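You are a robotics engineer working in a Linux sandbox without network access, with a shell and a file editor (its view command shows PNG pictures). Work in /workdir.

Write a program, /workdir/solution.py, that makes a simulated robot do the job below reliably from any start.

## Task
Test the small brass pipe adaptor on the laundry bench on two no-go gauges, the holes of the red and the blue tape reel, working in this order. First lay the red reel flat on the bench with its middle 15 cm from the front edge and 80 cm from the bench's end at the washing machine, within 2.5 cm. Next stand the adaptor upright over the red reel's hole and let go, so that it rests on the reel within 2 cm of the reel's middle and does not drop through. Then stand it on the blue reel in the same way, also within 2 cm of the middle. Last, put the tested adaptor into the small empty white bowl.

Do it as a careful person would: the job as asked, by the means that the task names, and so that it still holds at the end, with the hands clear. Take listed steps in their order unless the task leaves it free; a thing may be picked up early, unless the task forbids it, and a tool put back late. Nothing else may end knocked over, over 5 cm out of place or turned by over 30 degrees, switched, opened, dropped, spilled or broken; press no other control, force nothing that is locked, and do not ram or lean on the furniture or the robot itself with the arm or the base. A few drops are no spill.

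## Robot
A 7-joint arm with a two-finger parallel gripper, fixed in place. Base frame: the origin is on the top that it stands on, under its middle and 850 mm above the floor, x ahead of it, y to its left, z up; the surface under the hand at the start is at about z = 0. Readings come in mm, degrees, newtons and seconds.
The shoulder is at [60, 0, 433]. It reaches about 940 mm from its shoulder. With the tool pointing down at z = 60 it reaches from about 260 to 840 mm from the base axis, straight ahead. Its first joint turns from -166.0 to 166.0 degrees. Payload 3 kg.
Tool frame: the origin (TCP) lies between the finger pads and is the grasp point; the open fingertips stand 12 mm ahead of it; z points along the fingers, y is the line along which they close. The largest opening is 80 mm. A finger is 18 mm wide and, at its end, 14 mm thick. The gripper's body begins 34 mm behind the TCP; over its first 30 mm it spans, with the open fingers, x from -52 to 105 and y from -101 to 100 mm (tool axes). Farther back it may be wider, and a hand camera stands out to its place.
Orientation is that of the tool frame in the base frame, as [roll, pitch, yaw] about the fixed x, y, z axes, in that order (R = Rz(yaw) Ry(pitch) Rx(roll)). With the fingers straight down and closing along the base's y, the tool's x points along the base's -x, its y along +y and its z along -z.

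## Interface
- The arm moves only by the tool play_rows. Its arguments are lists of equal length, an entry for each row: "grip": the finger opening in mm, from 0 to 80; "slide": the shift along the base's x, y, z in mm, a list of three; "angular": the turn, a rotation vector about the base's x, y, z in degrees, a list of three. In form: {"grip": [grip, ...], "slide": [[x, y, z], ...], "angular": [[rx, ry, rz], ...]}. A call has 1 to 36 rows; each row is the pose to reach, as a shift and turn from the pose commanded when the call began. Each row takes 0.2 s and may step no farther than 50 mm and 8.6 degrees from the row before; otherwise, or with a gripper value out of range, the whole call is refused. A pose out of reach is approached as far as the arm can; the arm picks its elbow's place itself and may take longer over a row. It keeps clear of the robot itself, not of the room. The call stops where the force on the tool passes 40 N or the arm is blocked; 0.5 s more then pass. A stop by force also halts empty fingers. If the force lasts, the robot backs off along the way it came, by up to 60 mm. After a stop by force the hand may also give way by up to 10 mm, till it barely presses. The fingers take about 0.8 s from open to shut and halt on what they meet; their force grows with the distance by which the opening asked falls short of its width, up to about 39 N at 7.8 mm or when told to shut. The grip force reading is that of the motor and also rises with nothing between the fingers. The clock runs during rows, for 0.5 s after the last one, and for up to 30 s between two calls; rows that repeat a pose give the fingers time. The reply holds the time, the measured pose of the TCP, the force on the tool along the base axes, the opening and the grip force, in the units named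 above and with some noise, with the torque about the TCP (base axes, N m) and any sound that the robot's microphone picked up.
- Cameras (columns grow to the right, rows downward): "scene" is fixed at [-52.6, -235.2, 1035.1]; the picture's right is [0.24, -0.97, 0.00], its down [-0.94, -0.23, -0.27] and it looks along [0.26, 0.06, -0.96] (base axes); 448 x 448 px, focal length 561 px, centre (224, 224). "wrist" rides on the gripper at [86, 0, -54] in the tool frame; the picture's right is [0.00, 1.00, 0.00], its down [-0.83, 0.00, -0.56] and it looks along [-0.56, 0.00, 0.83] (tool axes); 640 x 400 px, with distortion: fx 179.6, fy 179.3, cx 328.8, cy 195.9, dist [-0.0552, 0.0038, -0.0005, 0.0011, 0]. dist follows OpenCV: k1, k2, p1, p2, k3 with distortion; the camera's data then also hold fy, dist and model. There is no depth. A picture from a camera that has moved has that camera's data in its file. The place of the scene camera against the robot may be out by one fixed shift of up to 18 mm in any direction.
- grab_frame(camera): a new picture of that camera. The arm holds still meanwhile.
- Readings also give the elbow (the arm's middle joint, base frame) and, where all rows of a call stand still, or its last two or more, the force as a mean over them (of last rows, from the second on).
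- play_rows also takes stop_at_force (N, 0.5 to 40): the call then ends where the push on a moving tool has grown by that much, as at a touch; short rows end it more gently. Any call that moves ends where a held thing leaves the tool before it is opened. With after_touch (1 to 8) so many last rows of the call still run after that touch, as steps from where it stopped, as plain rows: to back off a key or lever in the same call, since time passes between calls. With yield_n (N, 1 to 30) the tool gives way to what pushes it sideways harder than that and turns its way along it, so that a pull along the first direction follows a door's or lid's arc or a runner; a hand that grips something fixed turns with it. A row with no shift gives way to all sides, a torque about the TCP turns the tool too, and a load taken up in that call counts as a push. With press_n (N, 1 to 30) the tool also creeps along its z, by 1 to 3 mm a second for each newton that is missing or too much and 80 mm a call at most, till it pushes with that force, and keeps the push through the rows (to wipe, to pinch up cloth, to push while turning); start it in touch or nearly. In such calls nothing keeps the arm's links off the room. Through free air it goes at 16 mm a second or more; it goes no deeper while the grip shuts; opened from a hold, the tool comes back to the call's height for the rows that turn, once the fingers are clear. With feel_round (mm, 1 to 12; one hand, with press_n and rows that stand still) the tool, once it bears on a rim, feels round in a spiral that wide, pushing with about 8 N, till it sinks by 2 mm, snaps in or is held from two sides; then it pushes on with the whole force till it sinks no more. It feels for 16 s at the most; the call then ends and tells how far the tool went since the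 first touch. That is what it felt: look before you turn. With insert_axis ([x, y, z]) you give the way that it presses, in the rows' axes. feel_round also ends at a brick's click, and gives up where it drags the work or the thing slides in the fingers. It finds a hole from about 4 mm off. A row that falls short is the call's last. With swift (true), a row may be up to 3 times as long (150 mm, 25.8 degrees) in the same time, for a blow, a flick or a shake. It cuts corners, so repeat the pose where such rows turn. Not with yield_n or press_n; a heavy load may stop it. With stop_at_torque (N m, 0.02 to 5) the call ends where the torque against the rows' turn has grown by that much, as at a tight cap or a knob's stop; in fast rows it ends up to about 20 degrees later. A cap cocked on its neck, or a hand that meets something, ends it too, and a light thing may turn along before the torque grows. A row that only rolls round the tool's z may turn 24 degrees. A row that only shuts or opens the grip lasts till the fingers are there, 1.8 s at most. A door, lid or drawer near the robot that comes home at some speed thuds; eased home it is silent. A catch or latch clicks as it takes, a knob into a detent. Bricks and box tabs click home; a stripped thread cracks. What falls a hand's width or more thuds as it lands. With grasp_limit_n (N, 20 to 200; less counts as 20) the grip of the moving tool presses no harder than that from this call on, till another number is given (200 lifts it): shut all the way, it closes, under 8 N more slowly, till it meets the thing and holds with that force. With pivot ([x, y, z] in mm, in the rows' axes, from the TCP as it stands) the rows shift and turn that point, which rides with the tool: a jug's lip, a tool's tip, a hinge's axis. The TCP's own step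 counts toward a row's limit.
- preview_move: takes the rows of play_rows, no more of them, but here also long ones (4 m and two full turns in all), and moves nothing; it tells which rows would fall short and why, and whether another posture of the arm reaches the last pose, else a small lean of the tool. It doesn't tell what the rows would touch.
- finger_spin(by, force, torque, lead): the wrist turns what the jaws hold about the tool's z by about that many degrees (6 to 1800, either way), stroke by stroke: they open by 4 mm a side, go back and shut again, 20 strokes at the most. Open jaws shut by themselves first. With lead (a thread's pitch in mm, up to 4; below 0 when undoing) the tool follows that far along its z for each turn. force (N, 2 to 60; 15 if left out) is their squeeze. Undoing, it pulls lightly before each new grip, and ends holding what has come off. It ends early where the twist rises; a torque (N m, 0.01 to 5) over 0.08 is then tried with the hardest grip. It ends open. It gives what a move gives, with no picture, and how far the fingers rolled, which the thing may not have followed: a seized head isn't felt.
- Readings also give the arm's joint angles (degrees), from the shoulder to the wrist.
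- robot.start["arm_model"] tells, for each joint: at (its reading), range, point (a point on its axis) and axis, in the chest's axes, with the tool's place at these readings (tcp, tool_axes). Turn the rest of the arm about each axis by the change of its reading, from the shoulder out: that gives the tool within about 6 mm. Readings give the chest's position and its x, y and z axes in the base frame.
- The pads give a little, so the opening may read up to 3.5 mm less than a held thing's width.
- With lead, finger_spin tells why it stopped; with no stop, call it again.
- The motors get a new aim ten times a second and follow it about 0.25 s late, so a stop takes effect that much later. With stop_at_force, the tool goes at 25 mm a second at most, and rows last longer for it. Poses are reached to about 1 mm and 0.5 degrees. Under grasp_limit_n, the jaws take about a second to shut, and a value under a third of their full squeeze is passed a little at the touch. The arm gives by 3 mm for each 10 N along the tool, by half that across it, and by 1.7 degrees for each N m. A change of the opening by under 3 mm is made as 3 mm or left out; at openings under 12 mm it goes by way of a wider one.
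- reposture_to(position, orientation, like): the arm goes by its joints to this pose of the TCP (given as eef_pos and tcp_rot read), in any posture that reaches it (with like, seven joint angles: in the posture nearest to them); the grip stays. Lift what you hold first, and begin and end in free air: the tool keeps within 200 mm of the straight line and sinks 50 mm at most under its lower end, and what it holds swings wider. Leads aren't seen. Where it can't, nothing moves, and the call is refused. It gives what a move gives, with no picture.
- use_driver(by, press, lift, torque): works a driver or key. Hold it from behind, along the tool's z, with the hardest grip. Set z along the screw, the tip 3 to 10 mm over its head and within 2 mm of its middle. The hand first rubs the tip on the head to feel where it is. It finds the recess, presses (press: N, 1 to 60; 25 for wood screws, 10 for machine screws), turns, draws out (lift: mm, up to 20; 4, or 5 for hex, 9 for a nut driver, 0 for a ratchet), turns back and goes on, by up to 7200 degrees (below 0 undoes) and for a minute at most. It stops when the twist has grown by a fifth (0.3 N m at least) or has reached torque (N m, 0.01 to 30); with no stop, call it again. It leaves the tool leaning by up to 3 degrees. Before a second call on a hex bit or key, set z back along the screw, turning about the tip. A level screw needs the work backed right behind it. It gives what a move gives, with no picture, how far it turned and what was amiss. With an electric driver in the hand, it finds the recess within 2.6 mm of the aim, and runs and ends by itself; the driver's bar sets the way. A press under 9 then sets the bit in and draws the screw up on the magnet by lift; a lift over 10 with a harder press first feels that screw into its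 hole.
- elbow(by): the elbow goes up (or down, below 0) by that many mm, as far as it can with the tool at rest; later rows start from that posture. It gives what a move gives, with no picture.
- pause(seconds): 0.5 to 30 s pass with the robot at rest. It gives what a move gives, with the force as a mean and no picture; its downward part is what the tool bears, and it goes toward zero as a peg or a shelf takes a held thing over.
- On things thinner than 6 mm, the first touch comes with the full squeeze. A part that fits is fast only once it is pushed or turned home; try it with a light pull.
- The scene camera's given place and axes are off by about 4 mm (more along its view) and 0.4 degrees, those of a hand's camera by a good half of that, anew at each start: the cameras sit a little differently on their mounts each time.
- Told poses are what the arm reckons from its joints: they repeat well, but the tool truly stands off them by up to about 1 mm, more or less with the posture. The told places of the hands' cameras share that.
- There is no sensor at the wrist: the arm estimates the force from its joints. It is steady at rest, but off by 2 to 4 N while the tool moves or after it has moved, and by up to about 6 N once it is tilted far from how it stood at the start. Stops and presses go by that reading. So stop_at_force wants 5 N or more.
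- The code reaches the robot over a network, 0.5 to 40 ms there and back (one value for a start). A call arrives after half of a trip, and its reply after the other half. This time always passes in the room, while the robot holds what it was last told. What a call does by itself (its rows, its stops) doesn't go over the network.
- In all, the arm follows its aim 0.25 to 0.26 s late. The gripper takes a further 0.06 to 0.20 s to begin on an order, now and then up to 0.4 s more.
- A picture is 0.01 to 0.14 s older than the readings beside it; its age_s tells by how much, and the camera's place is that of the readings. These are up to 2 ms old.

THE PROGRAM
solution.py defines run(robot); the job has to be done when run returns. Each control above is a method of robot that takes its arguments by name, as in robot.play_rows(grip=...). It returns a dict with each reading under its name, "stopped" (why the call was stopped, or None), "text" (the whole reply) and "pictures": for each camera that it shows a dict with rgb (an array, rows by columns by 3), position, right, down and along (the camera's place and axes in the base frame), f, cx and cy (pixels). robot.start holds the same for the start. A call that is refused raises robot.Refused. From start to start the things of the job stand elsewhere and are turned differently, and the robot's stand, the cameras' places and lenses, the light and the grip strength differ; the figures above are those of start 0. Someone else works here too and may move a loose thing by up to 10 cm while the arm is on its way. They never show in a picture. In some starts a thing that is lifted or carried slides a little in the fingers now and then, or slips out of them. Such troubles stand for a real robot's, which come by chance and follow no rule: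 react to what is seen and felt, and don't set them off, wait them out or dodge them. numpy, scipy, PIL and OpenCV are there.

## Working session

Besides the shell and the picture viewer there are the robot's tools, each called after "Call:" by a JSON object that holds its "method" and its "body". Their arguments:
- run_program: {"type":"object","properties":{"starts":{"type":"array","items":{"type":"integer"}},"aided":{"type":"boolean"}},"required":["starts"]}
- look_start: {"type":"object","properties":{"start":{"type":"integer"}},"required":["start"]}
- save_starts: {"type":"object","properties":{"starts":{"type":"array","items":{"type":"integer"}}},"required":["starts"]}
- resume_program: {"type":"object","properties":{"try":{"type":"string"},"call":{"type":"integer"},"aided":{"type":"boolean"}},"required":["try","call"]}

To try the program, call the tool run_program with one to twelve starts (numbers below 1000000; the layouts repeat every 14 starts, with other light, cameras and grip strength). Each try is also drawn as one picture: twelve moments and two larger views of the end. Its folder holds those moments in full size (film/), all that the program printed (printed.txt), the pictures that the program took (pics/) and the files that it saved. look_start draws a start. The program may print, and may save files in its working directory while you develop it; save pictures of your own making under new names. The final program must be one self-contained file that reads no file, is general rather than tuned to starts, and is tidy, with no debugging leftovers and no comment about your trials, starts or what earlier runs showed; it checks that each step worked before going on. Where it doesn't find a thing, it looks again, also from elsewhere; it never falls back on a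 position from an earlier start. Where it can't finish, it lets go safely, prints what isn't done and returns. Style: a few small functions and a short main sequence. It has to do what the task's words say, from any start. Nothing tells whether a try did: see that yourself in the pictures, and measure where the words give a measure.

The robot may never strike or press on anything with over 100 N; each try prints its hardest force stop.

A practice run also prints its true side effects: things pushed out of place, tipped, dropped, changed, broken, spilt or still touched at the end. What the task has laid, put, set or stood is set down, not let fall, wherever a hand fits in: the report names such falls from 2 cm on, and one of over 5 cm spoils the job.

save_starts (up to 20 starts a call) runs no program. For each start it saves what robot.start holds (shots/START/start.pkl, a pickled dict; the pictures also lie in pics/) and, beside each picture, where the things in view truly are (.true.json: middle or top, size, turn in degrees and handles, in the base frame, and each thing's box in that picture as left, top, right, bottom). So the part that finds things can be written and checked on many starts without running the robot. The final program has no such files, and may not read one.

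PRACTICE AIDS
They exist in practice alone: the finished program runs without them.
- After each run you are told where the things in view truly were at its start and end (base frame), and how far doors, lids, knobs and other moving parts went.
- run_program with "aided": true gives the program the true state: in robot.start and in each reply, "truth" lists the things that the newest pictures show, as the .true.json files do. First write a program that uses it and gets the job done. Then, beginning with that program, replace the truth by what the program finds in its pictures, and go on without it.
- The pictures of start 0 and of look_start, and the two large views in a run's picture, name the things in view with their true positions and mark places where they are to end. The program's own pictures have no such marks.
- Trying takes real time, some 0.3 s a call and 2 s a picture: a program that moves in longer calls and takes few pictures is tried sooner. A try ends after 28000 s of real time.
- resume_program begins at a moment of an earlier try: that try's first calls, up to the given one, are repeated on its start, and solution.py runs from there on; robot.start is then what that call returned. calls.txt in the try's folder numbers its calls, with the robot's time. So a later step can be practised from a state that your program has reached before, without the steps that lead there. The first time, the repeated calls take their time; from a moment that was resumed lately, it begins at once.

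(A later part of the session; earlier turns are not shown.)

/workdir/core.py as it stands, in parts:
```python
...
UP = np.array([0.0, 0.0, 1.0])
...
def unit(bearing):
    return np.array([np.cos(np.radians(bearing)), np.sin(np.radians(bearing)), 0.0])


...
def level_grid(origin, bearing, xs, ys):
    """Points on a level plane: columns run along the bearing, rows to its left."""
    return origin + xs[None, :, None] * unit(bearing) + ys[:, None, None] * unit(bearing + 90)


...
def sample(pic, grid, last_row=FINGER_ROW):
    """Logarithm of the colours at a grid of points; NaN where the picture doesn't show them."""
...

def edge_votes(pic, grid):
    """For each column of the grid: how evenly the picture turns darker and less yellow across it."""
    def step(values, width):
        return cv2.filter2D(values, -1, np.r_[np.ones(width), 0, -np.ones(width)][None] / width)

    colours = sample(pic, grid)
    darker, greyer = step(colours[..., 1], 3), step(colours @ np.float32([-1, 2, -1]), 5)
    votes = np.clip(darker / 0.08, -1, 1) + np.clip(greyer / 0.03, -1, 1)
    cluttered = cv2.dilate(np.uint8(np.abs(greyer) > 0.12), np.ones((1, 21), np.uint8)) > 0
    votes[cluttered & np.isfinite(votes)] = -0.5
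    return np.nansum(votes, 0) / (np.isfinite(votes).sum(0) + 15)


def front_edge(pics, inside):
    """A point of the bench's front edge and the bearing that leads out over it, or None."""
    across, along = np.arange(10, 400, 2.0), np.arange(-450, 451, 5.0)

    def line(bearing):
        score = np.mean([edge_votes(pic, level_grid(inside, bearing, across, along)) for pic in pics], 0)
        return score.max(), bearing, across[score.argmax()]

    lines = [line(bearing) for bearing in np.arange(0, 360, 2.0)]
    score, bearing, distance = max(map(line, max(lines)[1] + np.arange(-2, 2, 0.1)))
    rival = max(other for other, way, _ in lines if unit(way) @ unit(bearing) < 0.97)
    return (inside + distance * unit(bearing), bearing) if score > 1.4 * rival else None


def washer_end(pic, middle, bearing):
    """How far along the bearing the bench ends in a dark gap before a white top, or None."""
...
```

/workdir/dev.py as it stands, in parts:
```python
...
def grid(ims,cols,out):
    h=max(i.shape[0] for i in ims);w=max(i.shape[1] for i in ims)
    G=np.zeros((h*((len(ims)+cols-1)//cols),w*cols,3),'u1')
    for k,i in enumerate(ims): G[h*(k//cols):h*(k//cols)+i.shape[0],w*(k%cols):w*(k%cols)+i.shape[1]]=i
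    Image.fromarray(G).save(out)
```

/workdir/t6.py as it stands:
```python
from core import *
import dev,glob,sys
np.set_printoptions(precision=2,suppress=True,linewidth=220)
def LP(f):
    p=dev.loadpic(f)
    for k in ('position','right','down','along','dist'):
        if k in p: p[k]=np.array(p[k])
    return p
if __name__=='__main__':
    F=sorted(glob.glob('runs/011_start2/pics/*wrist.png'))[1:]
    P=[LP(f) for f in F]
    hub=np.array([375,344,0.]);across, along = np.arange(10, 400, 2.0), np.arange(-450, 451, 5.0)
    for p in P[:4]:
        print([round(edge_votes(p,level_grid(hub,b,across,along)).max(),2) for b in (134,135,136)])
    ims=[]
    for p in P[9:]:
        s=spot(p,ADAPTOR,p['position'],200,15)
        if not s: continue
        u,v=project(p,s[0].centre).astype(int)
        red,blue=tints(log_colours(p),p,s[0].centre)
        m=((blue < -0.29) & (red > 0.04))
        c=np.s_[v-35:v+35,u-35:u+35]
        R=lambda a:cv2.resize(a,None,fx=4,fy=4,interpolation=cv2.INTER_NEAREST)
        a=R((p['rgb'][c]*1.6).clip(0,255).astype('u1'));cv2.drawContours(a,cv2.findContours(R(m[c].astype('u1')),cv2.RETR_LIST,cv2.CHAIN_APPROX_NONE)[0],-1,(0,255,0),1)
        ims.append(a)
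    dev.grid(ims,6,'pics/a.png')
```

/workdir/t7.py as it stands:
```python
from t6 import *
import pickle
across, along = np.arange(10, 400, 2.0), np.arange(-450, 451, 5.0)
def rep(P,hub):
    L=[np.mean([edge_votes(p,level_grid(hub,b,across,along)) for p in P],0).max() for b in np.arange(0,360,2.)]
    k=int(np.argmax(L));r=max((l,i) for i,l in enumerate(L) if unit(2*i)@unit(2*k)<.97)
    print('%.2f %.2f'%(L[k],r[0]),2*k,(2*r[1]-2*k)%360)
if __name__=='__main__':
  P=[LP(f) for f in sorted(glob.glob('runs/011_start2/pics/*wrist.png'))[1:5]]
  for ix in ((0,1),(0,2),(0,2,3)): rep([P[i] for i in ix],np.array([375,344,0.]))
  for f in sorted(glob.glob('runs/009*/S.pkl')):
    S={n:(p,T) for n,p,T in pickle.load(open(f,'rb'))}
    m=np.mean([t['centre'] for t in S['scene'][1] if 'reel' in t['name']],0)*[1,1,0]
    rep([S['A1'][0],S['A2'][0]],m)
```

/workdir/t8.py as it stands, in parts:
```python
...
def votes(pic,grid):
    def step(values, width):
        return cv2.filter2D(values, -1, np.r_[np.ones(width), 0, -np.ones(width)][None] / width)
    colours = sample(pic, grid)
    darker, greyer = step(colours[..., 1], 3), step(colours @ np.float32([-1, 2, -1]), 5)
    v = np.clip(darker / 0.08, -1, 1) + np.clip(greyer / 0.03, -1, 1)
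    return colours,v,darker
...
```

View /workdir/pics/a.png

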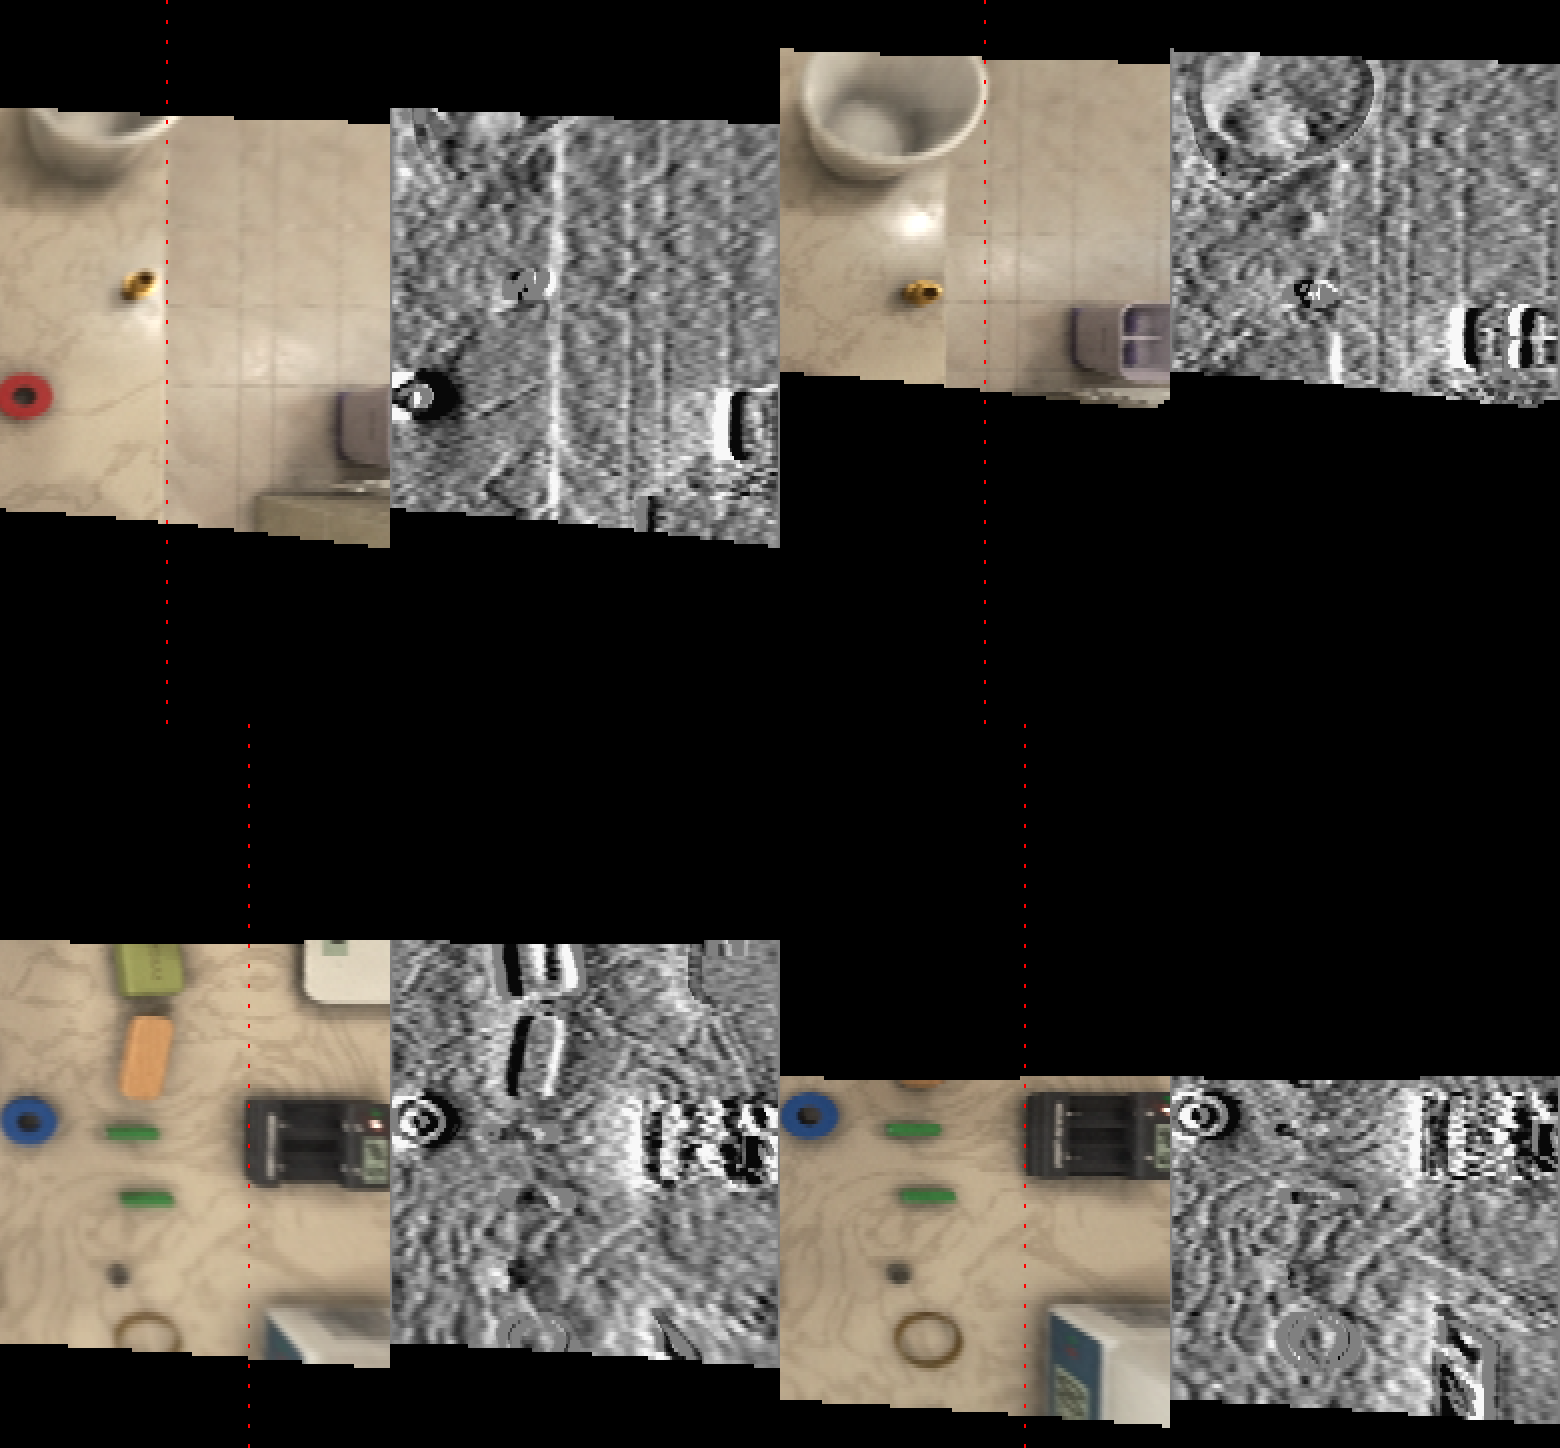

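```bash
cd /workdir && python3 - <<'E'
s=open('core.py').read()
def rep(a,b):
    global s
    assert s.count(a)==1,(s.count(a),a)
    s=s.replace(a,b)
rep('''    cluttered = cv2.dilate(np.uint8(np.abs(greyer) > 0.12), np.ones((1, 21), np.uint8)) > 0
    votes[cluttered & np.isfinite(votes)] = -0.5
''','''    votes -= np.maximum((np.roll(votes, 8, 1) + np.roll(votes, -8, 1)) / 2, 0)
    cluttered = cv2.dilate(np.uint8((np.abs(greyer) > 0.12) | (np.abs(darker) > 0.4)), np.ones((1, 21), np.uint8))
    votes *= 1 - cluttered
''')
rep("def edge_votes(pic, grid):\n    \"\"\"For each column of the grid: how evenly the picture turns darker and less yellow across it.\"\"\"","def edge_votes(pic, grid):\n    \"\"\"For each column of the grid: how sharply and evenly the picture turns darker and greyer across it.\"\"\"")
rep('''    return np.nansum(votes, 0) / (np.isfinite(votes).sum(0) + 15)''','''    return np.nansum(votes, 0) / (np.isfinite(votes).sum(0) + 30)''')
open('core.py','w').write(s)
E
cat core.py hook.py > solution.py; python3 t7.py
```

```text
0.54 0.18 134 224
0.79 0.25 134 260
0.75 0.23 134 260
1.00 0.21 90 254
1.09 0.19 134 180
0.93 0.21 134 180
1.19 0.28 180 186
0.96 0.21 134 178
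1.10 0.23 134 270
```

```bash
cd /workdir && sed -i 's/if score > 1.4 \* rival else/if score > 2 * rival else/' core.py && cat core.py hook.py > solution.py
cat > ana.py <<'E'
import sys,glob,re,ast,numpy as np
for d in sorted(glob.glob('runs/%s_*'%sys.argv[1]),key=lambda d:int(d.split('start')[1].split('_')[0])):
    L=open(d+'/log.txt').read().split('\n');T=[];out=[];le=[];pe=[];ze=[];pics=0
    for l in L:
        m=re.match(r'\d+ pic \w+ (.*)',l)
        if m: T=ast.literal_eval(m[1]);pics+=1;continue
        A=[t for t in T if t[0].startswith('brass')];R=[np.array(t[1]) for t in T if t[0].startswith('thread')]
        if 'find_front' in l: out.append('edge@%d'%pics)
        if 'find_goal' in l: out.append('goal@%d'%pics)
        m=re.search(r'measure adaptor .*= \[(.*)\] lean (\d+)',l)
        if m and A:
            e=np.array(m[1].split(),float)-A[0][1];le.append('%s/%s'%(m[2],A[0][2]));pe.append(np.hypot(*e[:2]));ze.append(e[2])
        if re.search(r'measure.*= None',l): out.append('miss:'+l.split()[2])
        if re.search(r'stands_on.*True',l) and A: out.append('off %.1f z%d'%(min(np.hypot(*(r-A[0][1])[:2]) for r in R),A[0][1][2]))
        if 'held_offset' in l: out.append('h%.1f'%float(l.split('=')[1]))
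        if '!' in l or 'REFUSED' in l: out.append('['+l.strip()[:70]+']')
    print(d[5:],*out,'| lean',*le,*(['| xy<%.1f z %.1f..%.1f'%(max(pe),min(ze),max(ze))] if pe else []),'| q3<%d'%max(abs(float(x)) for x in re.findall(r'q3 (\S+)','\n'.join(L))[2:]))
E
cat > show.sh <<'E'
#!/bin/bash
# show.sh run from to
awk -v a=$2 -v b=$3 '/^[0-9]/{n=$1} n>=a && n<=b' runs/$1/log.txt | sed "s/('thread ta', /(/g; s/'small bow'/W/; s/'brass pip'/A/; s/\.0,/,/g; s/\.0\]/]/g; s/the force on the tool changed.*/touch/; s/play_ //" | cut -c1-230
E
chmod +x show.sh
```

```text
(no output)
```

Call:
{"method": "run_program", "body": {"starts": [0,1,3,8,10,24], "aided": true}}

```text
start 0: the program ran to its end; ended at 132 s after 102 calls; force stops 0; side effects: none; picture: runs/012_start0/film.png
truly, at the start (base frame, mm): thread tape reel middle [366.0, -402.0, 8.0], turned -129.0 degrees; laundry bench top [442.0, -131.0, 0.0], turned -45.0 degrees; brass pipe fitting middle [387.0, -472.0, 17.0], turned -46.0 degrees; thread tape reel middle [363.0, -292.0, 8.0], turned 136.0 degrees; small bowl middle [121.0, -200.0, 33.0], turned 87.0 degrees; ultrasonic bath lid middle [345.0, 161.0, 136.0], turned to -0.0 degrees (shut 0.0, open 105.0)
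truly, at the end (base frame, mm): thread tape reel middle [266.0, -268.0, 8.0], turned -129.0 degrees; laundry bench top [442.0, -131.0, 0.0], turned -45.0 degrees; brass pipe fitting middle [112.0, -181.0, 17.0], turned 180.0 degrees; thread tape reel middle [363.0, -292.0, 8.0], turned 135.0 degrees; small bowl middle [120.0, -199.0, 33.0], turned 87.0 degrees; finger ring middle [290.0, -78.0, 4.0], turned -45.0 degrees; rechargeable battery middle [375.0, -128.0, 7.0], turned -45.0 degrees; rechargeable battery middle [421.0, -195.0, 7.0], turned -45.0 degrees; stain brush middle [491.0, -258.0, 17.0], turned -37.0 degrees; bangle middle [255.0, 0.0, 4.0], turned -45.0 degrees; left charger spring contact middle [497.0, -77.0, 23.0], slid to -0.0 (shut 0.0, open 4.0); olive soap bar middle [573.0, -332.0, 15.0], turned -51.0 degrees; battery charger middle [537.0, -71.0, 16.0], turned -45.0 degrees; right arm of the reading glasses middle [149.0, 107.0, 15.0], turned to -0.0 degrees (shut 0.0, open 92.0); reading glasses middle [145.0, 103.0, 8.0], turned -41.0 degrees; left arm of the reading glasses middle [149.0, 107.0, 9.0], turned to -0.0 degrees (shut 0.0, open 92.0)
truly, parts that move: ultrasonic bath lid turns from 0 (shut) to 105 (open) degrees: -0 at the start, -0 to -0 on the way, -0 at the end; right charger spring contact slides from 0 (shut) to 4 (open) mm: -0 at the start, -0 to -0 on the way, -0 at the end; left charger spring contact slides from 0 (shut) to 4 (open) mm: -0 at the start, -0 to -0 on the way, -0 at the end; dosing scale tare button slides from 0 (shut) to 2 (open) mm: -0 at the start, -0 to -0 on the way, -0 at the end; washing liquid dispenser pump slides from 0 (shut) to 13 (open) mm: -0 at the start, -0 to -0 on the way, -0 at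 the end; ultrasonic start button slides from 0 (shut) to 3 (open) mm: -0 at the start, -0 to -0 on the way, -0 at the end; right arm of the reading glasses turns from 0 (shut) to 92 (open) degrees: -0 at the start, -0 to -0 on the way, -0 at the end; left arm of the reading glasses turns from 0 (shut) to 92 (open) degrees: -0 at the start, -0 to -0 on the way, -0 at the end
Done: measure out the red reel's place
Done: lay the red reel there
Done: stand the adaptor on the red reel
Done: stand the adaptor on the blue reel
Done: put the adaptor into the bowl
Done: see that the red reel is still at its place

start 1: the program ran to its end; ended at 135 s after 101 calls; force stops 0; side effects: none; picture: runs/012_start1/film.png
truly, at the start (base frame, mm): thread tape reel middle [505.0, 33.0, 8.0], turned -79.0 degrees; laundry bench top [645.0, -220.0, 0.0], turned 180.0 degrees; brass pipe fitting middle [803.0, -22.0, 17.0], turned -125.0 degrees; thread tape reel middle [600.0, -60.0, 8.0], turned 180.0 degrees; small bowl middle [942.0, 54.0, 33.0], turned 41.0 degrees
truly, at the end (base frame, mm): thread tape reel middle [667.0, -2.0, 8.0], turned -73.0 degrees; laundry bench top [645.0, -220.0, 0.0], turned 180.0 degrees; brass pipe fitting middle [926.0, 53.0, 17.0], turned -101.0 degrees; thread tape reel middle [600.0, -61.0, 8.0], turned -180.0 degrees; small bowl middle [942.0, 54.0, 33.0], turned 41.0 degrees; rechargeable battery middle [614.0, -160.0, 7.0], turned 180.0 degrees; rechargeable battery middle [694.0, -175.0, 7.0], turned 180.0 degrees; stain brush middle [520.0, -165.0, 17.0], turned -172.0 degrees; finger ring middle [790.0, -150.0, 4.0], turned 180.0 degrees; olive soap bar middle [410.0, -170.0, 15.0], turned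 174.0 degrees; left charger spring contact middle [644.0, -297.0, 23.0], slid to -0.0 (shut 0.0, open 4.0); right charger spring contact middle [596.0, -297.0, 23.0], slid to -0.0 (shut 0.0, open 4.0); bangle middle [870.0, -180.0, 4.0], turned 180.0 degrees; battery charger middle [620.0, -330.0, 16.0], turned 180.0 degrees; dosing cup middle [290.0, -190.0, 49.0], turned 180.0 degrees; reading glasses middle [1020.0, -175.0, 8.0], turned -176.0 degrees
truly, parts that move: dosing scale tare button slides from 0 (shut) to 2 (open) mm: -0 at the start, -0 to -0 on the way, -0 at the end; washing liquid dispenser pump slides from 0 (shut) to 13 (open) mm: -0 at the start, -0 to -0 on the way, -0 at the end; right arm of the reading glasses turns from 0 (shut) to 92 (open) degrees: -0 at the start, -0 to -0 on the way, -0 at the end; left arm of the reading glasses turns from 0 (shut) to 92 (open) degrees: -0 at the start, -0 to -0 on the way, -0 at the end; ultrasonic start button slides from 0 (shut) to 3 (open) mm: -0 at the start, -0 to -0 on the way, -0 at the end; ultrasonic bath lid turns from 0 (shut) to 105 (open) degrees: -0 at the start, -0 to -0 on the way, -0 at the end; left charger spring contact slides from 0 (shut) to 4 (open) mm: -0 at the start, -0 to -0 on the way, -0 at the end; right charger spring contact slides from 0 (shut) to 4 (open) mm: -0 at the start, -0 to -0 on the way, -0 at the end
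Done: measure out the red reel's place
Done: lay the red reel there
Done: stand the adaptor on the red reel
Done: stand the adaptor on the blue reel
Done: put the adaptor into the bowl
Done: see that the red reel is still at its place

start 3: the program ran to its end; ended at 132 s after 101 calls; force stops 0; side effects: none; picture: runs/012_start3/film.png
truly, at the start (base frame, mm): thread tape reel middle [297.0, 364.0, 8.0], turned -49.0 degrees; laundry bench top [576.0, 265.0, 0.0], turned -135.0 degrees; brass pipe fitting middle [308.0, 449.0, 17.0], turned 80.0 degrees; thread tape reel middle [431.0, 347.0, 8.0], turned -135.0 degrees; small bowl middle [677.0, 628.0, 33.0], turned -12.0 degrees; olive soap bar middle [375.0, 134.0, 15.0], turned -141.0 degrees; dosing cup middle [304.0, 35.0, 49.0], turned -135.0 degrees; stain brush middle [449.0, 216.0, 17.0], turned -127.0 degrees; washing liquid dispenser pump middle [410.0, -212.0, 202.0], slid to -0.0 (shut 0.0, open 13.0); dosing scale tare button middle [431.0, -56.0, 19.0], slid to -0.0 (shut 0.0, open 2.0); rechargeable battery middle [512.0, 286.0, 7.0], turned -135.0 degrees; battery charger middle [636.0, 170.0, 16.0], turned -135.0 degrees; battery charger plug middle [769.0, -48.0, 210.0], turned -135.0 degrees; dosing scale middle [530.0, -78.0, 9.0], turned -135.0 degrees; rechargeable battery middle [579.0, 332.0, 7.0], turned -135.0 degrees
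truly, at the end (base frame, mm): thread tape reel middle [436.0, 433.0, 8.0], turned -62.0 degrees; laundry bench top [576.0, 265.0, 0.0], turned -135.0 degrees; brass pipe fitting middle [661.0, 618.0, 17.0], turned -38.0 degrees; thread tape reel middle [431.0, 347.0, 8.0], turned -135.0 degrees; small bowl middle [677.0, 627.0, 33.0], turned -12.0 degrees; rechargeable battery middle [512.0, 286.0, 7.0], turned -135.0 degrees; rechargeable battery middle [579.0, 332.0, 7.0], turned -135.0 degrees; stain brush middle [449.0, 216.0, 17.0], turned -127.0 degrees; finger ring middle [629.0, 417.0, 4.0], turned -135.0 degrees; olive soap bar middle [375.0, 134.0, 15.0], turned -141.0 degrees; left charger spring contact middle [630.0, 210.0, 23.0], slid to -0.0 (shut 0.0, open 4.0); right charger spring contact middle [596.0, 176.0, 23.0], slid to -0.0 (shut 0.0, open 4.0); bangle middle [707.0, 453.0, 4.0], turned -135.0 degrees; battery charger middle [636.0, 170.0, 16.0], turned -135.0 degrees; dosing cup middle [304.0, 35.0, 49.0], turned -135.0 degrees; reading glasses middle [810.0, 562.0, 8.0], turned -131.0 degrees
truly, parts that move: washing liquid dispenser pump slides from 0 (shut) to 13 (open) mm: -0 at the start, -0 to -0 on the way, -0 at the end; dosing scale tare button slides from 0 (shut) to 2 (open) mm: -0 at the start, -0 to -0 on the way, -0 at the end; right charger spring contact slides from 0 (shut) to 4 (open) mm: -0 at the start, -0 to -0 on the way, -0 at the end; right arm of the reading glasses turns from 0 (shut) to 92 (open) degrees: -0 at the start, -0 to -0 on the way, -0 at the end; left arm of the reading glasses turns from 0 (shut) to 92 (open) degrees: -0 at the start, -0 to -0 on the way, -0 at the end; ultrasonic start button slides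 from 0 (shut) to 3 (open) mm: -0 at the start, -0 to -0 on the way, -0 at the end; ultrasonic bath lid turns from 0 (shut) to 105 (open) degrees: -0 at the start, -0 to -0 on the way, -0 at the end; left charger spring contact slides from 0 (shut) to 4 (open) mm: -0 at the start, -0 to -0 on the way, -0 at the end
Done: measure out the red reel's place
Done: lay the red reel there
Done: stand the adaptor on the red reel
Done: stand the adaptor on the blue reel
Done: put the adaptor into the bowl
Done: see that the red reel is still at its place

start 8: the program ran to its end; ended at 272 s after 175 calls; force stops 0; side effects: none; picture: runs/012_start8/film.png
truly, at the start (base frame, mm): thread tape reel middle [29.0, -646.0, 8.0], turned 80.0 degrees; laundry bench top [220.0, -505.0, 0.0], turned -90.0 degrees; brass pipe fitting middle [-8.0, -562.0, 17.0], turned 33.0 degrees; thread tape reel middle [63.0, -569.0, 8.0], turned -89.0 degrees; small bowl middle [24.0, -342.0, 33.0], turned 9.0 degrees
truly, at the end (base frame, mm): thread tape reel middle [-81.0, -601.0, 8.0], turned 56.0 degrees; laundry bench top [220.0, -505.0, 0.0], turned -90.0 degrees; brass pipe fitting middle [-8.0, -562.0, 17.0], turned 33.0 degrees; thread tape reel middle [63.0, -569.0, 8.0], turned -89.0 degrees; small bowl middle [-43.0, -397.0, 33.0], turned 9.0 degrees; rechargeable battery middle [160.0, -536.0, 7.0], turned -90.0 degrees; stain brush middle [165.0, -630.0, 17.0], turned -82.0 degrees; rechargeable battery middle [175.0, -456.0, 7.0], turned -90.0 degrees; olive soap bar middle [170.0, -740.0, 15.0], turned -96.0 degrees; finger ring middle [150.0, -360.0, 4.0], turned -90.0 degrees; right charger spring contact middle [297.0, -554.0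, 23.0], slid to -0.0 (shut 0.0, open 4.0); left charger spring contact middle [297.0, -506.0, 23.0], slid to -0.0 (shut 0.0, open 4.0); bangle middle [180.0, -280.0, 4.0], turned -90.0 degrees; battery charger middle [330.0, -530.0, 16.0], turned -90.0 degrees
truly, parts that move: left charger spring contact slides from 0 (shut) to 4 (open) mm: -0 at the start, -0 to -0 on the way, -0 at the end; ultrasonic bath lid turns from 0 (shut) to 105 (open) degrees: -0 at the start, -0 to -0 on the way, -0 at the end; right charger spring contact slides from 0 (shut) to 4 (open) mm: -0 at the start, -0 to -0 on the way, -0 at the end; right arm of the reading glasses turns from 0 (shut) to 92 (open) degrees: -0 at the start, -0 to -0 on the way, -0 at the end; left arm of the reading glasses turns from 0 (shut) to 92 (open) degrees: -0 at the start, -0 to -0 on the way, -0 at the end; ultrasonic start button slides from 0 (shut) to 3 (open) mm: -0 at the start, -0 to -0 on the way, -0 at the end
Done: measure out the red reel's place
Setback: something is in the hand's way
Setback: something is in the hand's way
Setback: something is in the hand's way
Setback: something is in the hand's way
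Setback: something is in the hand's way
Setback: something is in the hand's way
Setback: something is in the hand's way
Not done: lay the red reel there
Not done: stand the adaptor on the red reel
Not done: stand the adaptor on the blue reel
Not done: put the adaptor into the bowl
Not done: see that the red reel is still at its place

start 10: the program ran to its end; ended at 131 s after 102 calls; force stops 0; side effects: none; picture: runs/012_start10/film.png
truly, at the start (base frame, mm): thread tape reel middle [312.0, 356.0, 8.0], turned 38.0 degrees; laundry bench top [576.0, 265.0, 0.0], turned -135.0 degrees; brass pipe fitting middle [298.0, 239.0, 17.0], turned 118.0 degrees; thread tape reel middle [431.0, 347.0, 8.0], turned -135.0 degrees; small bowl middle [630.0, 694.0, 33.0], turned -10.0 degrees; stain brush middle [449.0, 216.0, 17.0], turned -127.0 degrees; rechargeable battery middle [512.0, 286.0, 7.0], turned -135.0 degrees; olive soap bar middle [375.0, 134.0, 15.0], turned -141.0 degrees; rechargeable battery middle [579.0, 332.0, 7.0], turned -135.0 degrees
truly, at the end (base frame, mm): thread tape reel middle [429.0, 429.0, 8.0], turned 41.0 degrees; laundry bench top [576.0, 265.0, 0.0], turned -135.0 degrees; brass pipe fitting middle [609.0, 674.0, 17.0], turned 138.0 degrees; thread tape reel middle [431.0, 347.0, 8.0], turned -135.0 degrees; small bowl middle [630.0, 693.0, 33.0], turned -10.0 degrees; rechargeable battery middle [512.0, 286.0, 7.0], turned -135.0 degrees; stain brush middle [449.0, 216.0, 17.0], turned -127.0 degrees; rechargeable battery middle [579.0, 332.0, 7.0], turned -135.0 degrees; finger ring middle [629.0, 417.0, 4.0], turned -135.0 degrees; olive soap bar middle [375.0, 134.0, 15.0], turned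 -141.0 degrees; right charger spring contact middle [596.0, 176.0, 23.0], slid to -0.0 (shut 0.0, open 4.0); left charger spring contact middle [630.0, 210.0, 23.0], slid to -0.0 (shut 0.0, open 4.0); bangle middle [707.0, 453.0, 4.0], turned -135.0 degrees; battery charger middle [636.0, 170.0, 16.0], turned -135.0 degrees; dosing cup middle [304.0, 35.0, 49.0], turned -135.0 degrees
truly, parts that move: dosing scale tare button slides from 0 (shut) to 2 (open) mm: -0 at the start, -0 to -0 on the way, -0 at the end; washing liquid dispenser pump slides from 0 (shut) to 13 (open) mm: -0 at the start, -0 to -0 on the way, -0 at the end; right charger spring contact slides from 0 (shut) to 4 (open) mm: -0 at the start, -0 to -0 on the way, -0 at the end; right arm of the reading glasses turns from 0 (shut) to 92 (open) degrees: -0 at the start, -0 to -0 on the way, -0 at the end; ultrasonic bath lid turns from 0 (shut) to 105 (open) degrees: -0 at the start, -0 to -0 on the way, -0 at the end; left arm of the reading glasses turns from 0 (shut) to 92 (open) degrees: -0 at the start, -0 to -0 on the way, -0 at the end; ultrasonic start button slides from 0 (shut) to 3 (open) mm: -0 at the start, -0 to -0 on the way, -0 at the end; left charger spring contact slides from 0 (shut) to 4 (open) mm: -0 at the start, -0 to -0 on the way, -0 at the end
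Done: measure out the red reel's place
Done: lay the red reel there
Done: stand the adaptor on the red reel
Done: stand the adaptor on the blue reel
Done: put the adaptor into the bowl
Done: see that the red reel is still at its place

start 24: the program ran to its end; ended at 134 s after 102 calls; force stops 0; side effects: none; picture: runs/012_start24/film.png
truly, at the start (base frame, mm): thread tape reel middle [312.0, 356.0, 8.0], turned 38.0 degrees; laundry bench top [576.0, 265.0, 0.0], turned -135.0 degrees; brass pipe fitting middle [298.0, 239.0, 17.0], turned 118.0 degrees; thread tape reel middle [431.0, 347.0, 8.0], turned -135.0 degrees; small bowl middle [630.0, 694.0, 33.0], turned -10.0 degrees; stain brush middle [449.0, 216.0, 17.0], turned -127.0 degrees
truly, at the end (base frame, mm): thread tape reel middle [436.0, 436.0, 8.0], turned 42.0 degrees; laundry bench top [576.0, 265.0, 0.0], turned -135.0 degrees; brass pipe fitting middle [622.0, 671.0, 17.0], turned -34.0 degrees; thread tape reel middle [431.0, 347.0, 8.0], turned -135.0 degrees; small bowl middle [629.0, 693.0, 33.0], turned -10.0 degrees; rechargeable battery middle [512.0, 286.0, 7.0], turned -135.0 degrees; rechargeable battery middle [579.0, 332.0, 7.0], turned -135.0 degrees; stain brush middle [449.0, 216.0, 17.0], turned -127.0 degrees; finger ring middle [629.0, 417.0, 4.0], turned -135.0 degrees; olive soap bar middle [375.0, 134.0, 15.0], turned -141.0 degrees; left charger spring contact middle [630.0, 210.0, 23.0], slid to -0.0 (shut 0.0, open 4.0); right charger spring contact middle [596.0, 176.0, 23.0], slid to -0.0 (shut 0.0, open 4.0); bangle middle [707.0, 453.0, 4.0], turned -135.0 degrees; battery charger middle [636.0, 170.0, 16.0], turned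 -135.0 degrees; dosing cup middle [304.0, 35.0, 49.0], turned -135.0 degrees; reading glasses middle [810.0, 562.0, 8.0], turned -131.0 degrees
truly, parts that move: dosing scale tare button slides from 0 (shut) to 2 (open) mm: -0 at the start, -0 to -0 on the way, -0 at the end; washing liquid dispenser pump slides from 0 (shut) to 13 (open) mm: -0 at the start, -0 to -0 on the way, -0 at the end; right arm of the reading glasses turns from 0 (shut) to 92 (open) degrees: -0 at the start, -0 to -0 on the way, -0 at the end; left arm of the reading glasses turns from 0 (shut) to 92 (open) degrees: -0 at the start, -0 to -0 on the way, -0 at the end; ultrasonic start button slides from 0 (shut) to 3 (open) mm: -0 at the start, -0 to -0 on the way, -0 at the end; ultrasonic bath lid turns from 0 (shut) to 105 (open) degrees: -0 at the start, -0 to -0 on the way, -0 at the end; right charger spring contact slides from 0 (shut) to 4 (open) mm: -0 at the start, -0 to -0 on the way, -0 at the end; left charger spring contact slides from 0 (shut) to 4 (open) mm: -0 at the start, -0 to -0 on the way, -0 at the end
Done: measure out the red reel's place
Done: lay the red reel there
Done: stand the adaptor on the red reel
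Done: stand the adaptor on the blue reel
Done: put the adaptor into the bowl
Done: see that the red reel is still at its place
```

```bash
cd /workdir; python3 ana.py 012; ./show.sh 012_start8 1 52
```

```text
012_start0 edge@2 goal@3 h-1.4 off 7.8 z32 h2.1 off 11.3 z32 | lean 1/0 1/0 1/0 4/0 4/0 | xy<2.0 z -2.1..0.9 | q3<10
012_start1 edge@2 goal@3 h0.1 off 10.0 z32 h-2.4 off 8.2 z32 | lean 2/0 4/0 4/0 2/0 2/0 | xy<2.4 z -0.1..1.5 | q3<8
012_start3 edge@2 goal@3 h-0.8 off 7.8 z32 h0.3 off 10.0 z32 | lean 2/0 3/0 3/0 2/0 2/0 | xy<1.7 z -1.4..-0.1 | q3<8
012_start8 edge@2 goal@3 miss:bowl [! set_down something is in the hand's way] [! set_down something is in the hand's way] [! set_down something is in the hand's way] [! set_down something is in the hand's way] [! set_down something is in the hand's way] [! set_down something is in the hand's way] [! set_down something is in the hand's way] | lean | q3<15
012_start10 edge@2 goal@3 h0.9 off 9.2 z32 h1.1 off 10.8 z32 | lean 2/0 4/0 3/0 2/0 2/0 | xy<1.9 z -1.8..-0.2 | q3<7
012_start24 edge@2 goal@3 h1.8 off 10.8 z32 h0.5 off 11.3 z32 | lean 2/0 3/0 2/0 2/0 2/0 | xy<1.1 z 0.9..2.4 | q3<10
1 repos t 3.7 [39.5, -602.2, 299.5] [-179.9, -0.1, 88.2] w 80.0 F [0.3, -0.4, -0.5] q3 -2.0 
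2 pic wrist [([29, -646, 8], 0), (A, [-8, -562, 17], 0), ([63, -569, 8], 0), (W, [24, -342, 33], 0)]
3 repos t 4.9 [41.6, -522.5, 240.6] [-179.9, 0, 88.3] w 80.0 F [1.7, 0.4, -0.2] q3 0.5 
4 pic wrist [([29, -646, 8], 0), (A, [-8, -562, 17], 0), ([63, -569, 8], 0), (W, [24, -342, 33], 0)]
   > find_front_edge = (array([-146.9, -602.7,    0. ]), np.float64(180.0)) 
5 repos t 8.5 [113, -662.4, 389.9] [-180, 10.1, 90] w 80.0 F [1.1, -1.1, -1.2] q3 0.6 
6 pic wrist [([29, -646, 8], 0), (A, [-8, -562, 17], 0), ([63, -569, 8], 0), (W, [24, -342, 33], 0)]
   > find_goal = [   3.1 -466.7    0. ] 
7 repos t 14.3 [20.2, -301.3, 169.5] [-180, 3.3, -97.4] w 80.0 F [2.4, -1.2, 0.3] q3 3.1 
8 t 15.4 [20.1, -300.8, 125] [-180, 3.3, -97.4] w 80.0 F [1.7, -0.4, 0.1] q3 0.0 
9 pic wrist [([29, -646, 8], 0), (A, [-8, -562, 17], 0), ([63, -569, 8], 0), (W, [-23, -379, 33], 0)]
   > measure bowl [  15.9 -335.6   64. ] = None 
10 pic scene [([29, -646, 8], 0), (A, [-8, -562, 17], 0), ([63, -569, 8], 0), (W, [-32, -386, 33], 0)]
11 t 17.0 [-26.6, -340.9, 124.6] [180, 0.1, -103.9] w 80.0 F [0.2, 0.3, -0.8] q3 -0.3 
12 pic wrist [([29, -646, 8], 0), (A, [-8, -562, 17], 0), ([63, -569, 8], 0), (W, [-44, -396, 33], 0)]
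   > measure bowl [ -34.9 -374.7   64. ] = [ -40.9 -396.7   64. ] 
13 t 19.7 [24.1, -607, 124.7] [179.9, -0.1, -93.4] w 80.0 F [2, -0.6, 0.4] q3 1.1 
14 pic wrist [([29, -646, 8], 0), (A, [-8, -562, 17], 0), ([63, -569, 8], 0), (W, [-44, -396, 33], 0)]
   > measure red reel [  21.7 -641.5    7.5] = [  32.1 -645.8    7.5] 
   > reel_laid = False 
15 t 21.6 [7.1, -431.9, 125.6] [179.9, -0.2, -96.7] w 80.0 F [1.3, -0.6, -0.9] q3 0.7 
16 pic wrist [([29, -646, 8], 0), (A, [-8, -562, 17], 0), ([63, -569, 8], 0), (W, [-44, -396, 33], 0)]
   > free_heading [  32.1 -645.8   14. ] 0.0 80 = 87.5252870168355 
17 t 24.0 [32.8, -646.4, 124.8] [179.9, 0, -92.7] w 80.0 F [0.2, -0.9, -1] q3 1.4 
18 t 24.8 [32.5, -646.2, 124.8] [179.9, -0.1, -92.8] w 80.0 F [0.2, -1, -1] q3 1.4 
19 t 26.1 [32.7, -645.6, 54] [179.9, -0.1, -92.8] w 80.0 F [1.3, -0.2, 0.3] q3 1.4 
20 pic wrist [([29, -646, 8], 0), (A, [-8, -562, 17], 0), ([63, -569, 8], 0), (W, [-44, -396, 33], 0)]
21 t 27.0 [32.8, -647.8, 53.7] [179.9, -0.1, -92.8] w 80.0 F [1.4, 0.2, 0.5] q3 1.4 
22 t 29.3 [32.9, -647.9, 13.8] [179.9, -0.1, -92.8] w 80.0 F [-0.7, -0.1, -0.3] q3 1.4 
23 t 30.9 [32.4, -648, 13.8] [179.9, -0.1, -92.3] w 52.5 F [-0.2, 0.4, 0.1] q3 1.5 
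   > take red reel [  32.1 -645.8   14. ] 87.5 0.0 0 = None 
   > free_heading [   3.1 -466.7   14. ] 0.0 80 = 103.04291769315628 
24 t 32.2 [32.8, -647.9, 95.9] [179.9, -0.1, -92.3] w 52.5 F [-0.1, -1.3, -1] q3 1.0 
25 t 34.3 [3.3, -466.6, 96.3] [-179.9, 0.1, -77.1] w 52.5 F [0.2, -0.9, -0.8] q3 4.2 
26 t 36.7 [3.4, -466.9, 79.7] [180, 0.1, -77.1] w 52.5 F [0.9, -1.5, -0.5] q3 4.8 stopped in row 9: touch
27 t 37.8 [3.5, -467.3, 79.5] [180, 0.1, -77.1] w 52.5 F [0.7, -0.9, 0.5] q3 4.8 stopped in row 3: touch
   ! set_down something is in the hand's way
28 t 38.9 [2.6, -466.8, 95.7] [-179.9, 0.1, -77.2] w 52.5 F [0.7, 0.1, -1] q3 6.1 
29 t 40.8 [-81.6, -602.2, 95.8] [-179.9, 0, -102.9] w 52.5 F [1.6, 0, -0.8] q3 4.2 
30 t 48.0 [-81.5, -601.8, 14.6] [-179.9, 0, -102.8] w 52.5 F [1.5, 0.5, 0.5] q3 3.5 stopped in row 34: touch
31 t 49.4 [-81.4, -601.8, 14.5] [-179.9, 0, -102.8] w 79.4 F [1.4, 0.3, 0] q3 3.5 
32 t 50.7 [-81.2, -602, 44.9] [-179.9, 0, -102.8] w 79.4 F [0.6, -0.9, 0.1] q3 4.0 
33 t 52.0 [-81.2, -601.9, 125.2] [-179.9, 0, -102.8] w 79.4 F [1.4, -0.2, -1] q3 5.5 
   > set_down [ -80.9 -602.7    0. ] 76.8 0 = None 
34 t 53.5 [33.7, -611, 124.5] [-179.9, 0.1, -92.6] w 79.4 F [0.5, -0.6, -0.2] q3 8.0 
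35 pic wrist [([-82, -600, 8], 0), (A, [-8, -562, 17], 0), ([63, -569, 8], 0), (W, [-44, -396, 33], 0)]
   > measure red reel [  32.1 -645.8    7.5] = [ -75.4 -602.     7.5] 
36 t 55.0 [-67.6, -567.9, 125.2] [179.7, -0.3, -103] w 79.4 F [1.5, 0.7, -0.8] q3 5.3 
37 pic wrist [([-82, -600, 8], 0), (A, [-8, -562, 17], 0), ([63, -569, 8], 0), (W, [-44, -396, 33], 0)]
   > measure red reel [ -75.4 -602.     7.5] = [ -78.  -600.9    7.5] 
   > reel_laid = False 
38 t 56.9 [7.7, -432.1, 125.2] [179.8, 0.1, -97.3] w 79.4 F [0.1, -0.5, -0.2] q3 5.3 
39 pic wrist [([-82, -600, 8], 0), (A, [-8, -562, 17], 0), ([63, -569, 8], 0), (W, [-44, -396, 33], 0)]
   > free_heading [ -78.  -600.9   14. ] 0.0 80 = 77.0658036828053 
40 t 59.1 [-77.9, -601.4, 125] [179.9, 0.1, -103.2] w 79.4 F [0.1, 0.8, -0.2] q3 5.1 
41 t 59.8 [-77.8, -601.2, 125] [179.9, 0, -103.2] w 79.4 F [0.2, 0.8, -0.4] q3 5.1 
42 t 61.1 [-77.9, -600.5, 53.9] [179.9, 0, -103.2] w 79.4 F [1.4, -0.6, -0.1] q3 4.1 
43 pic wrist [([-82, -600, 8], 0), (A, [-8, -562, 17], 0), ([63, -569, 8], 0), (W, [-44, -396, 33], 0)]
44 t 62.1 [-77.8, -602.7, 54.2] [179.9, 0.1, -103.2] w 79.4 F [1.7, -0.8, -0.5] q3 4.1 
45 t 64.4 [-78, -602.7, 14.2] [179.9, 0.1, -103.2] w 79.4 F [1.6, 0.8, -1.1] q3 3.7 
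46 t 66.0 [-78, -602.7, 14.2] [179.9, 0, -103.2] w 52.5 F [1.6, 0.7, -1] q3 3.7 
   > take red reel [ -78.  -600.9   14. ] 77.1 0.0 0 = None 
   > free_heading [   3.1 -466.7   14. ] 0.0 80 = 103.04291769315628 
47 t 67.3 [-78.6, -603, 95.6] [179.9, 0.1, -103.2] w 52.5 F [1.1, -2.1, -1.3] q3 5.3 
48 t 69.2 [3.8, -466.7, 95.3] [179.9, -0.2, -77.2] w 52.5 F [-0.4, -1.3, -1.4] q3 6.3 
49 t 71.6 [3.3, -467.3, 79.8] [179.8, -0.2, -77.2] w 52.5 F [0.9, -1.8, -1.6] q3 5.2 stopped in row 9: touch
50 t 72.7 [3.3, -467.4, 79.7] [179.8, -0.2, -77.2] w 52.5 F [1.2, -1.3, -1.3] q3 5.2 stopped in row 3: touch
   ! set_down something is in the hand's way
51 t 73.8 [3.4, -467.3, 95.9] [-179.7, -0.3, -77.2] w 52.5 F [0.2, -0.2, -2] q3 7.5 
52 t 76.1 [39, -674.7, 96.2] [-179.7, -0.1, -91.7] w 52.5 F [-0.3, -0.8, -0.9] q3 8.2 
```

View /workdir/runs/012_start8/film.png

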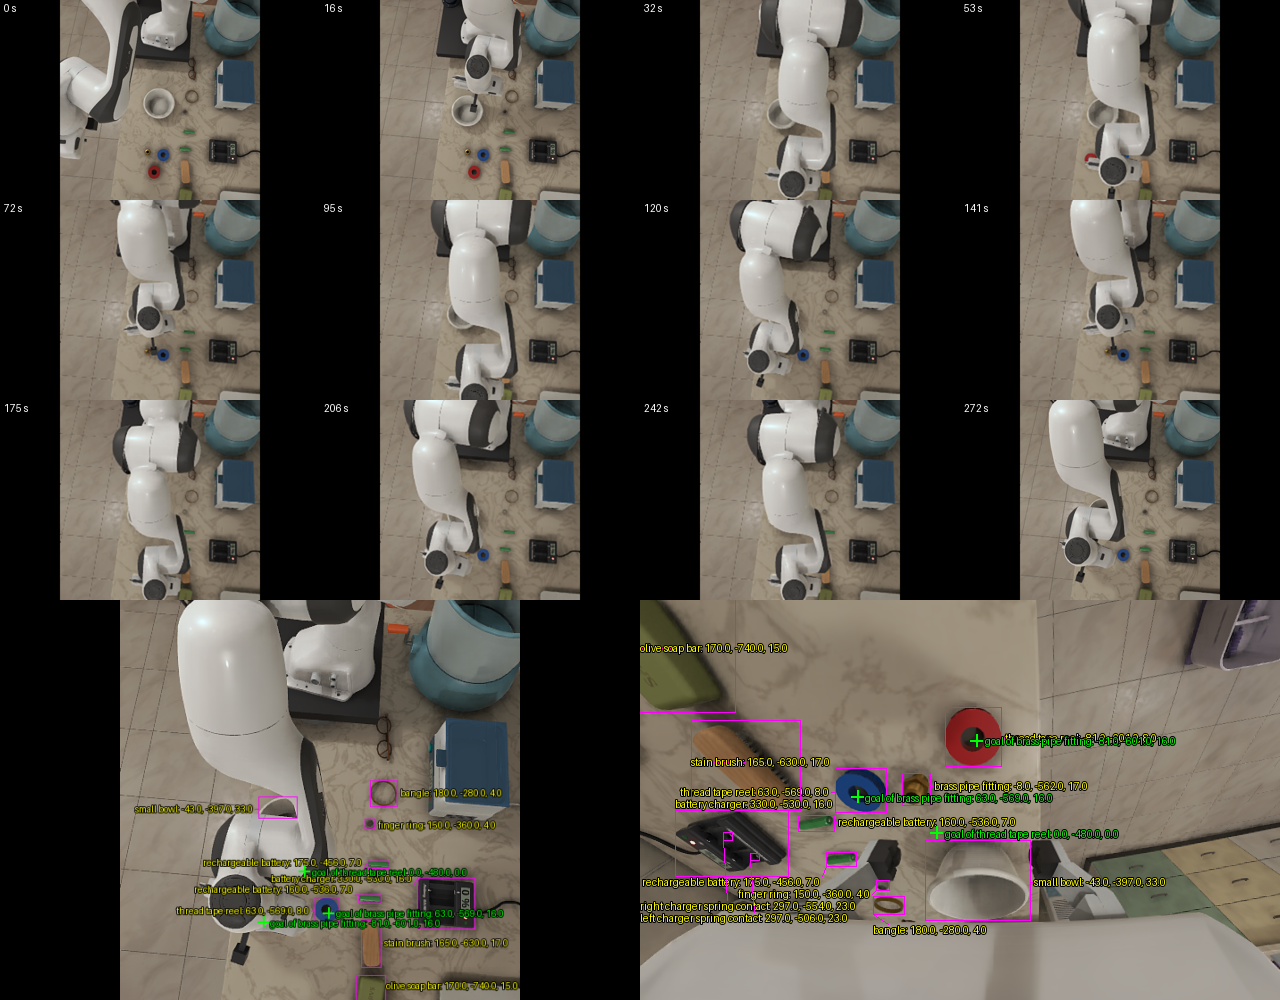

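```bash
cd /workdir && cat > t8.py <<'E'
from t6 import *
B={0:(442,-131,-45),1:(645,-220,180),3:(576,265,-135),8:(220,-505,-90),10:(576,265,-135),24:(576,265,-135)}
ims=[]
for s,(x,y,yaw) in B.items():
    p=LP(sorted(glob.glob(f'runs/012_start{s}/pics/*wrist.png'))[3]);c=np.array([x,y,0.])
    xs=np.arange(400,1000,2.);ys=np.arange(-200,200,2.)
    im=sample(p,level_grid(c,yaw,xs,ys),320)
    a=np.nan_to_num(np.exp(im)*1.2).clip(0,255).astype('u1');a[::10,int((775-400)/2)]=(255,0,0);ims.append(cv2.resize(a[::-1],None,fx=2,fy=2))
    print(s,washer_end(p,c-70*unit(yaw+90),yaw),(p['position']-c)@np.array([unit(yaw),unit(yaw+90),UP]).T)
dev.grid(ims,3,'pics/a.png')
E
python3 t8.py; grep -h "find_" runs/012_start*/log.txt
```

```text
0 772.0 [ 181.8  -110.95  430.1 ]
1 780.0 [ 174.2 -108.3  429.6]
3 776.0 [ 117.31 -109.39  430.3 ]
8 762.0 [  63.8 -106.9  429.5]
10 786.0 [ 125.79 -109.11  430.2 ]
24 778.0 [ 133.86 -110.1   429.4 ]
   > find_front_edge = (array([ 247.5, -462.2,    0. ]), np.float64(225.2)) 
   > find_goal = [ 265.2 -268.4    0. ] 
   > find_front_edge = (array([556.1, 148.8,   0. ]), np.float64(90.0)) 
   > find_goal = [664.1  -1.2   0. ] 
   > find_front_edge = (array([256.3, 468.3,   0. ]), np.float64(135.6)) 
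   > find_goal = [427.8 429.    0. ] 
   > find_front_edge = (array([252.6, 465.2,   0. ]), np.float64(134.9)) 
   > find_goal = [435.  435.2   0. ] 
   > find_front_edge = (array([250.3, 461.3,   0. ]), np.float64(135.2)) 
   > find_goal = [437.1 436.5   0. ] 
   > find_front_edge = (array([-146.9, -602.7,    0. ]), np.float64(180.0)) 
   > find_goal = [   3.1 -466.7    0. ] 
```

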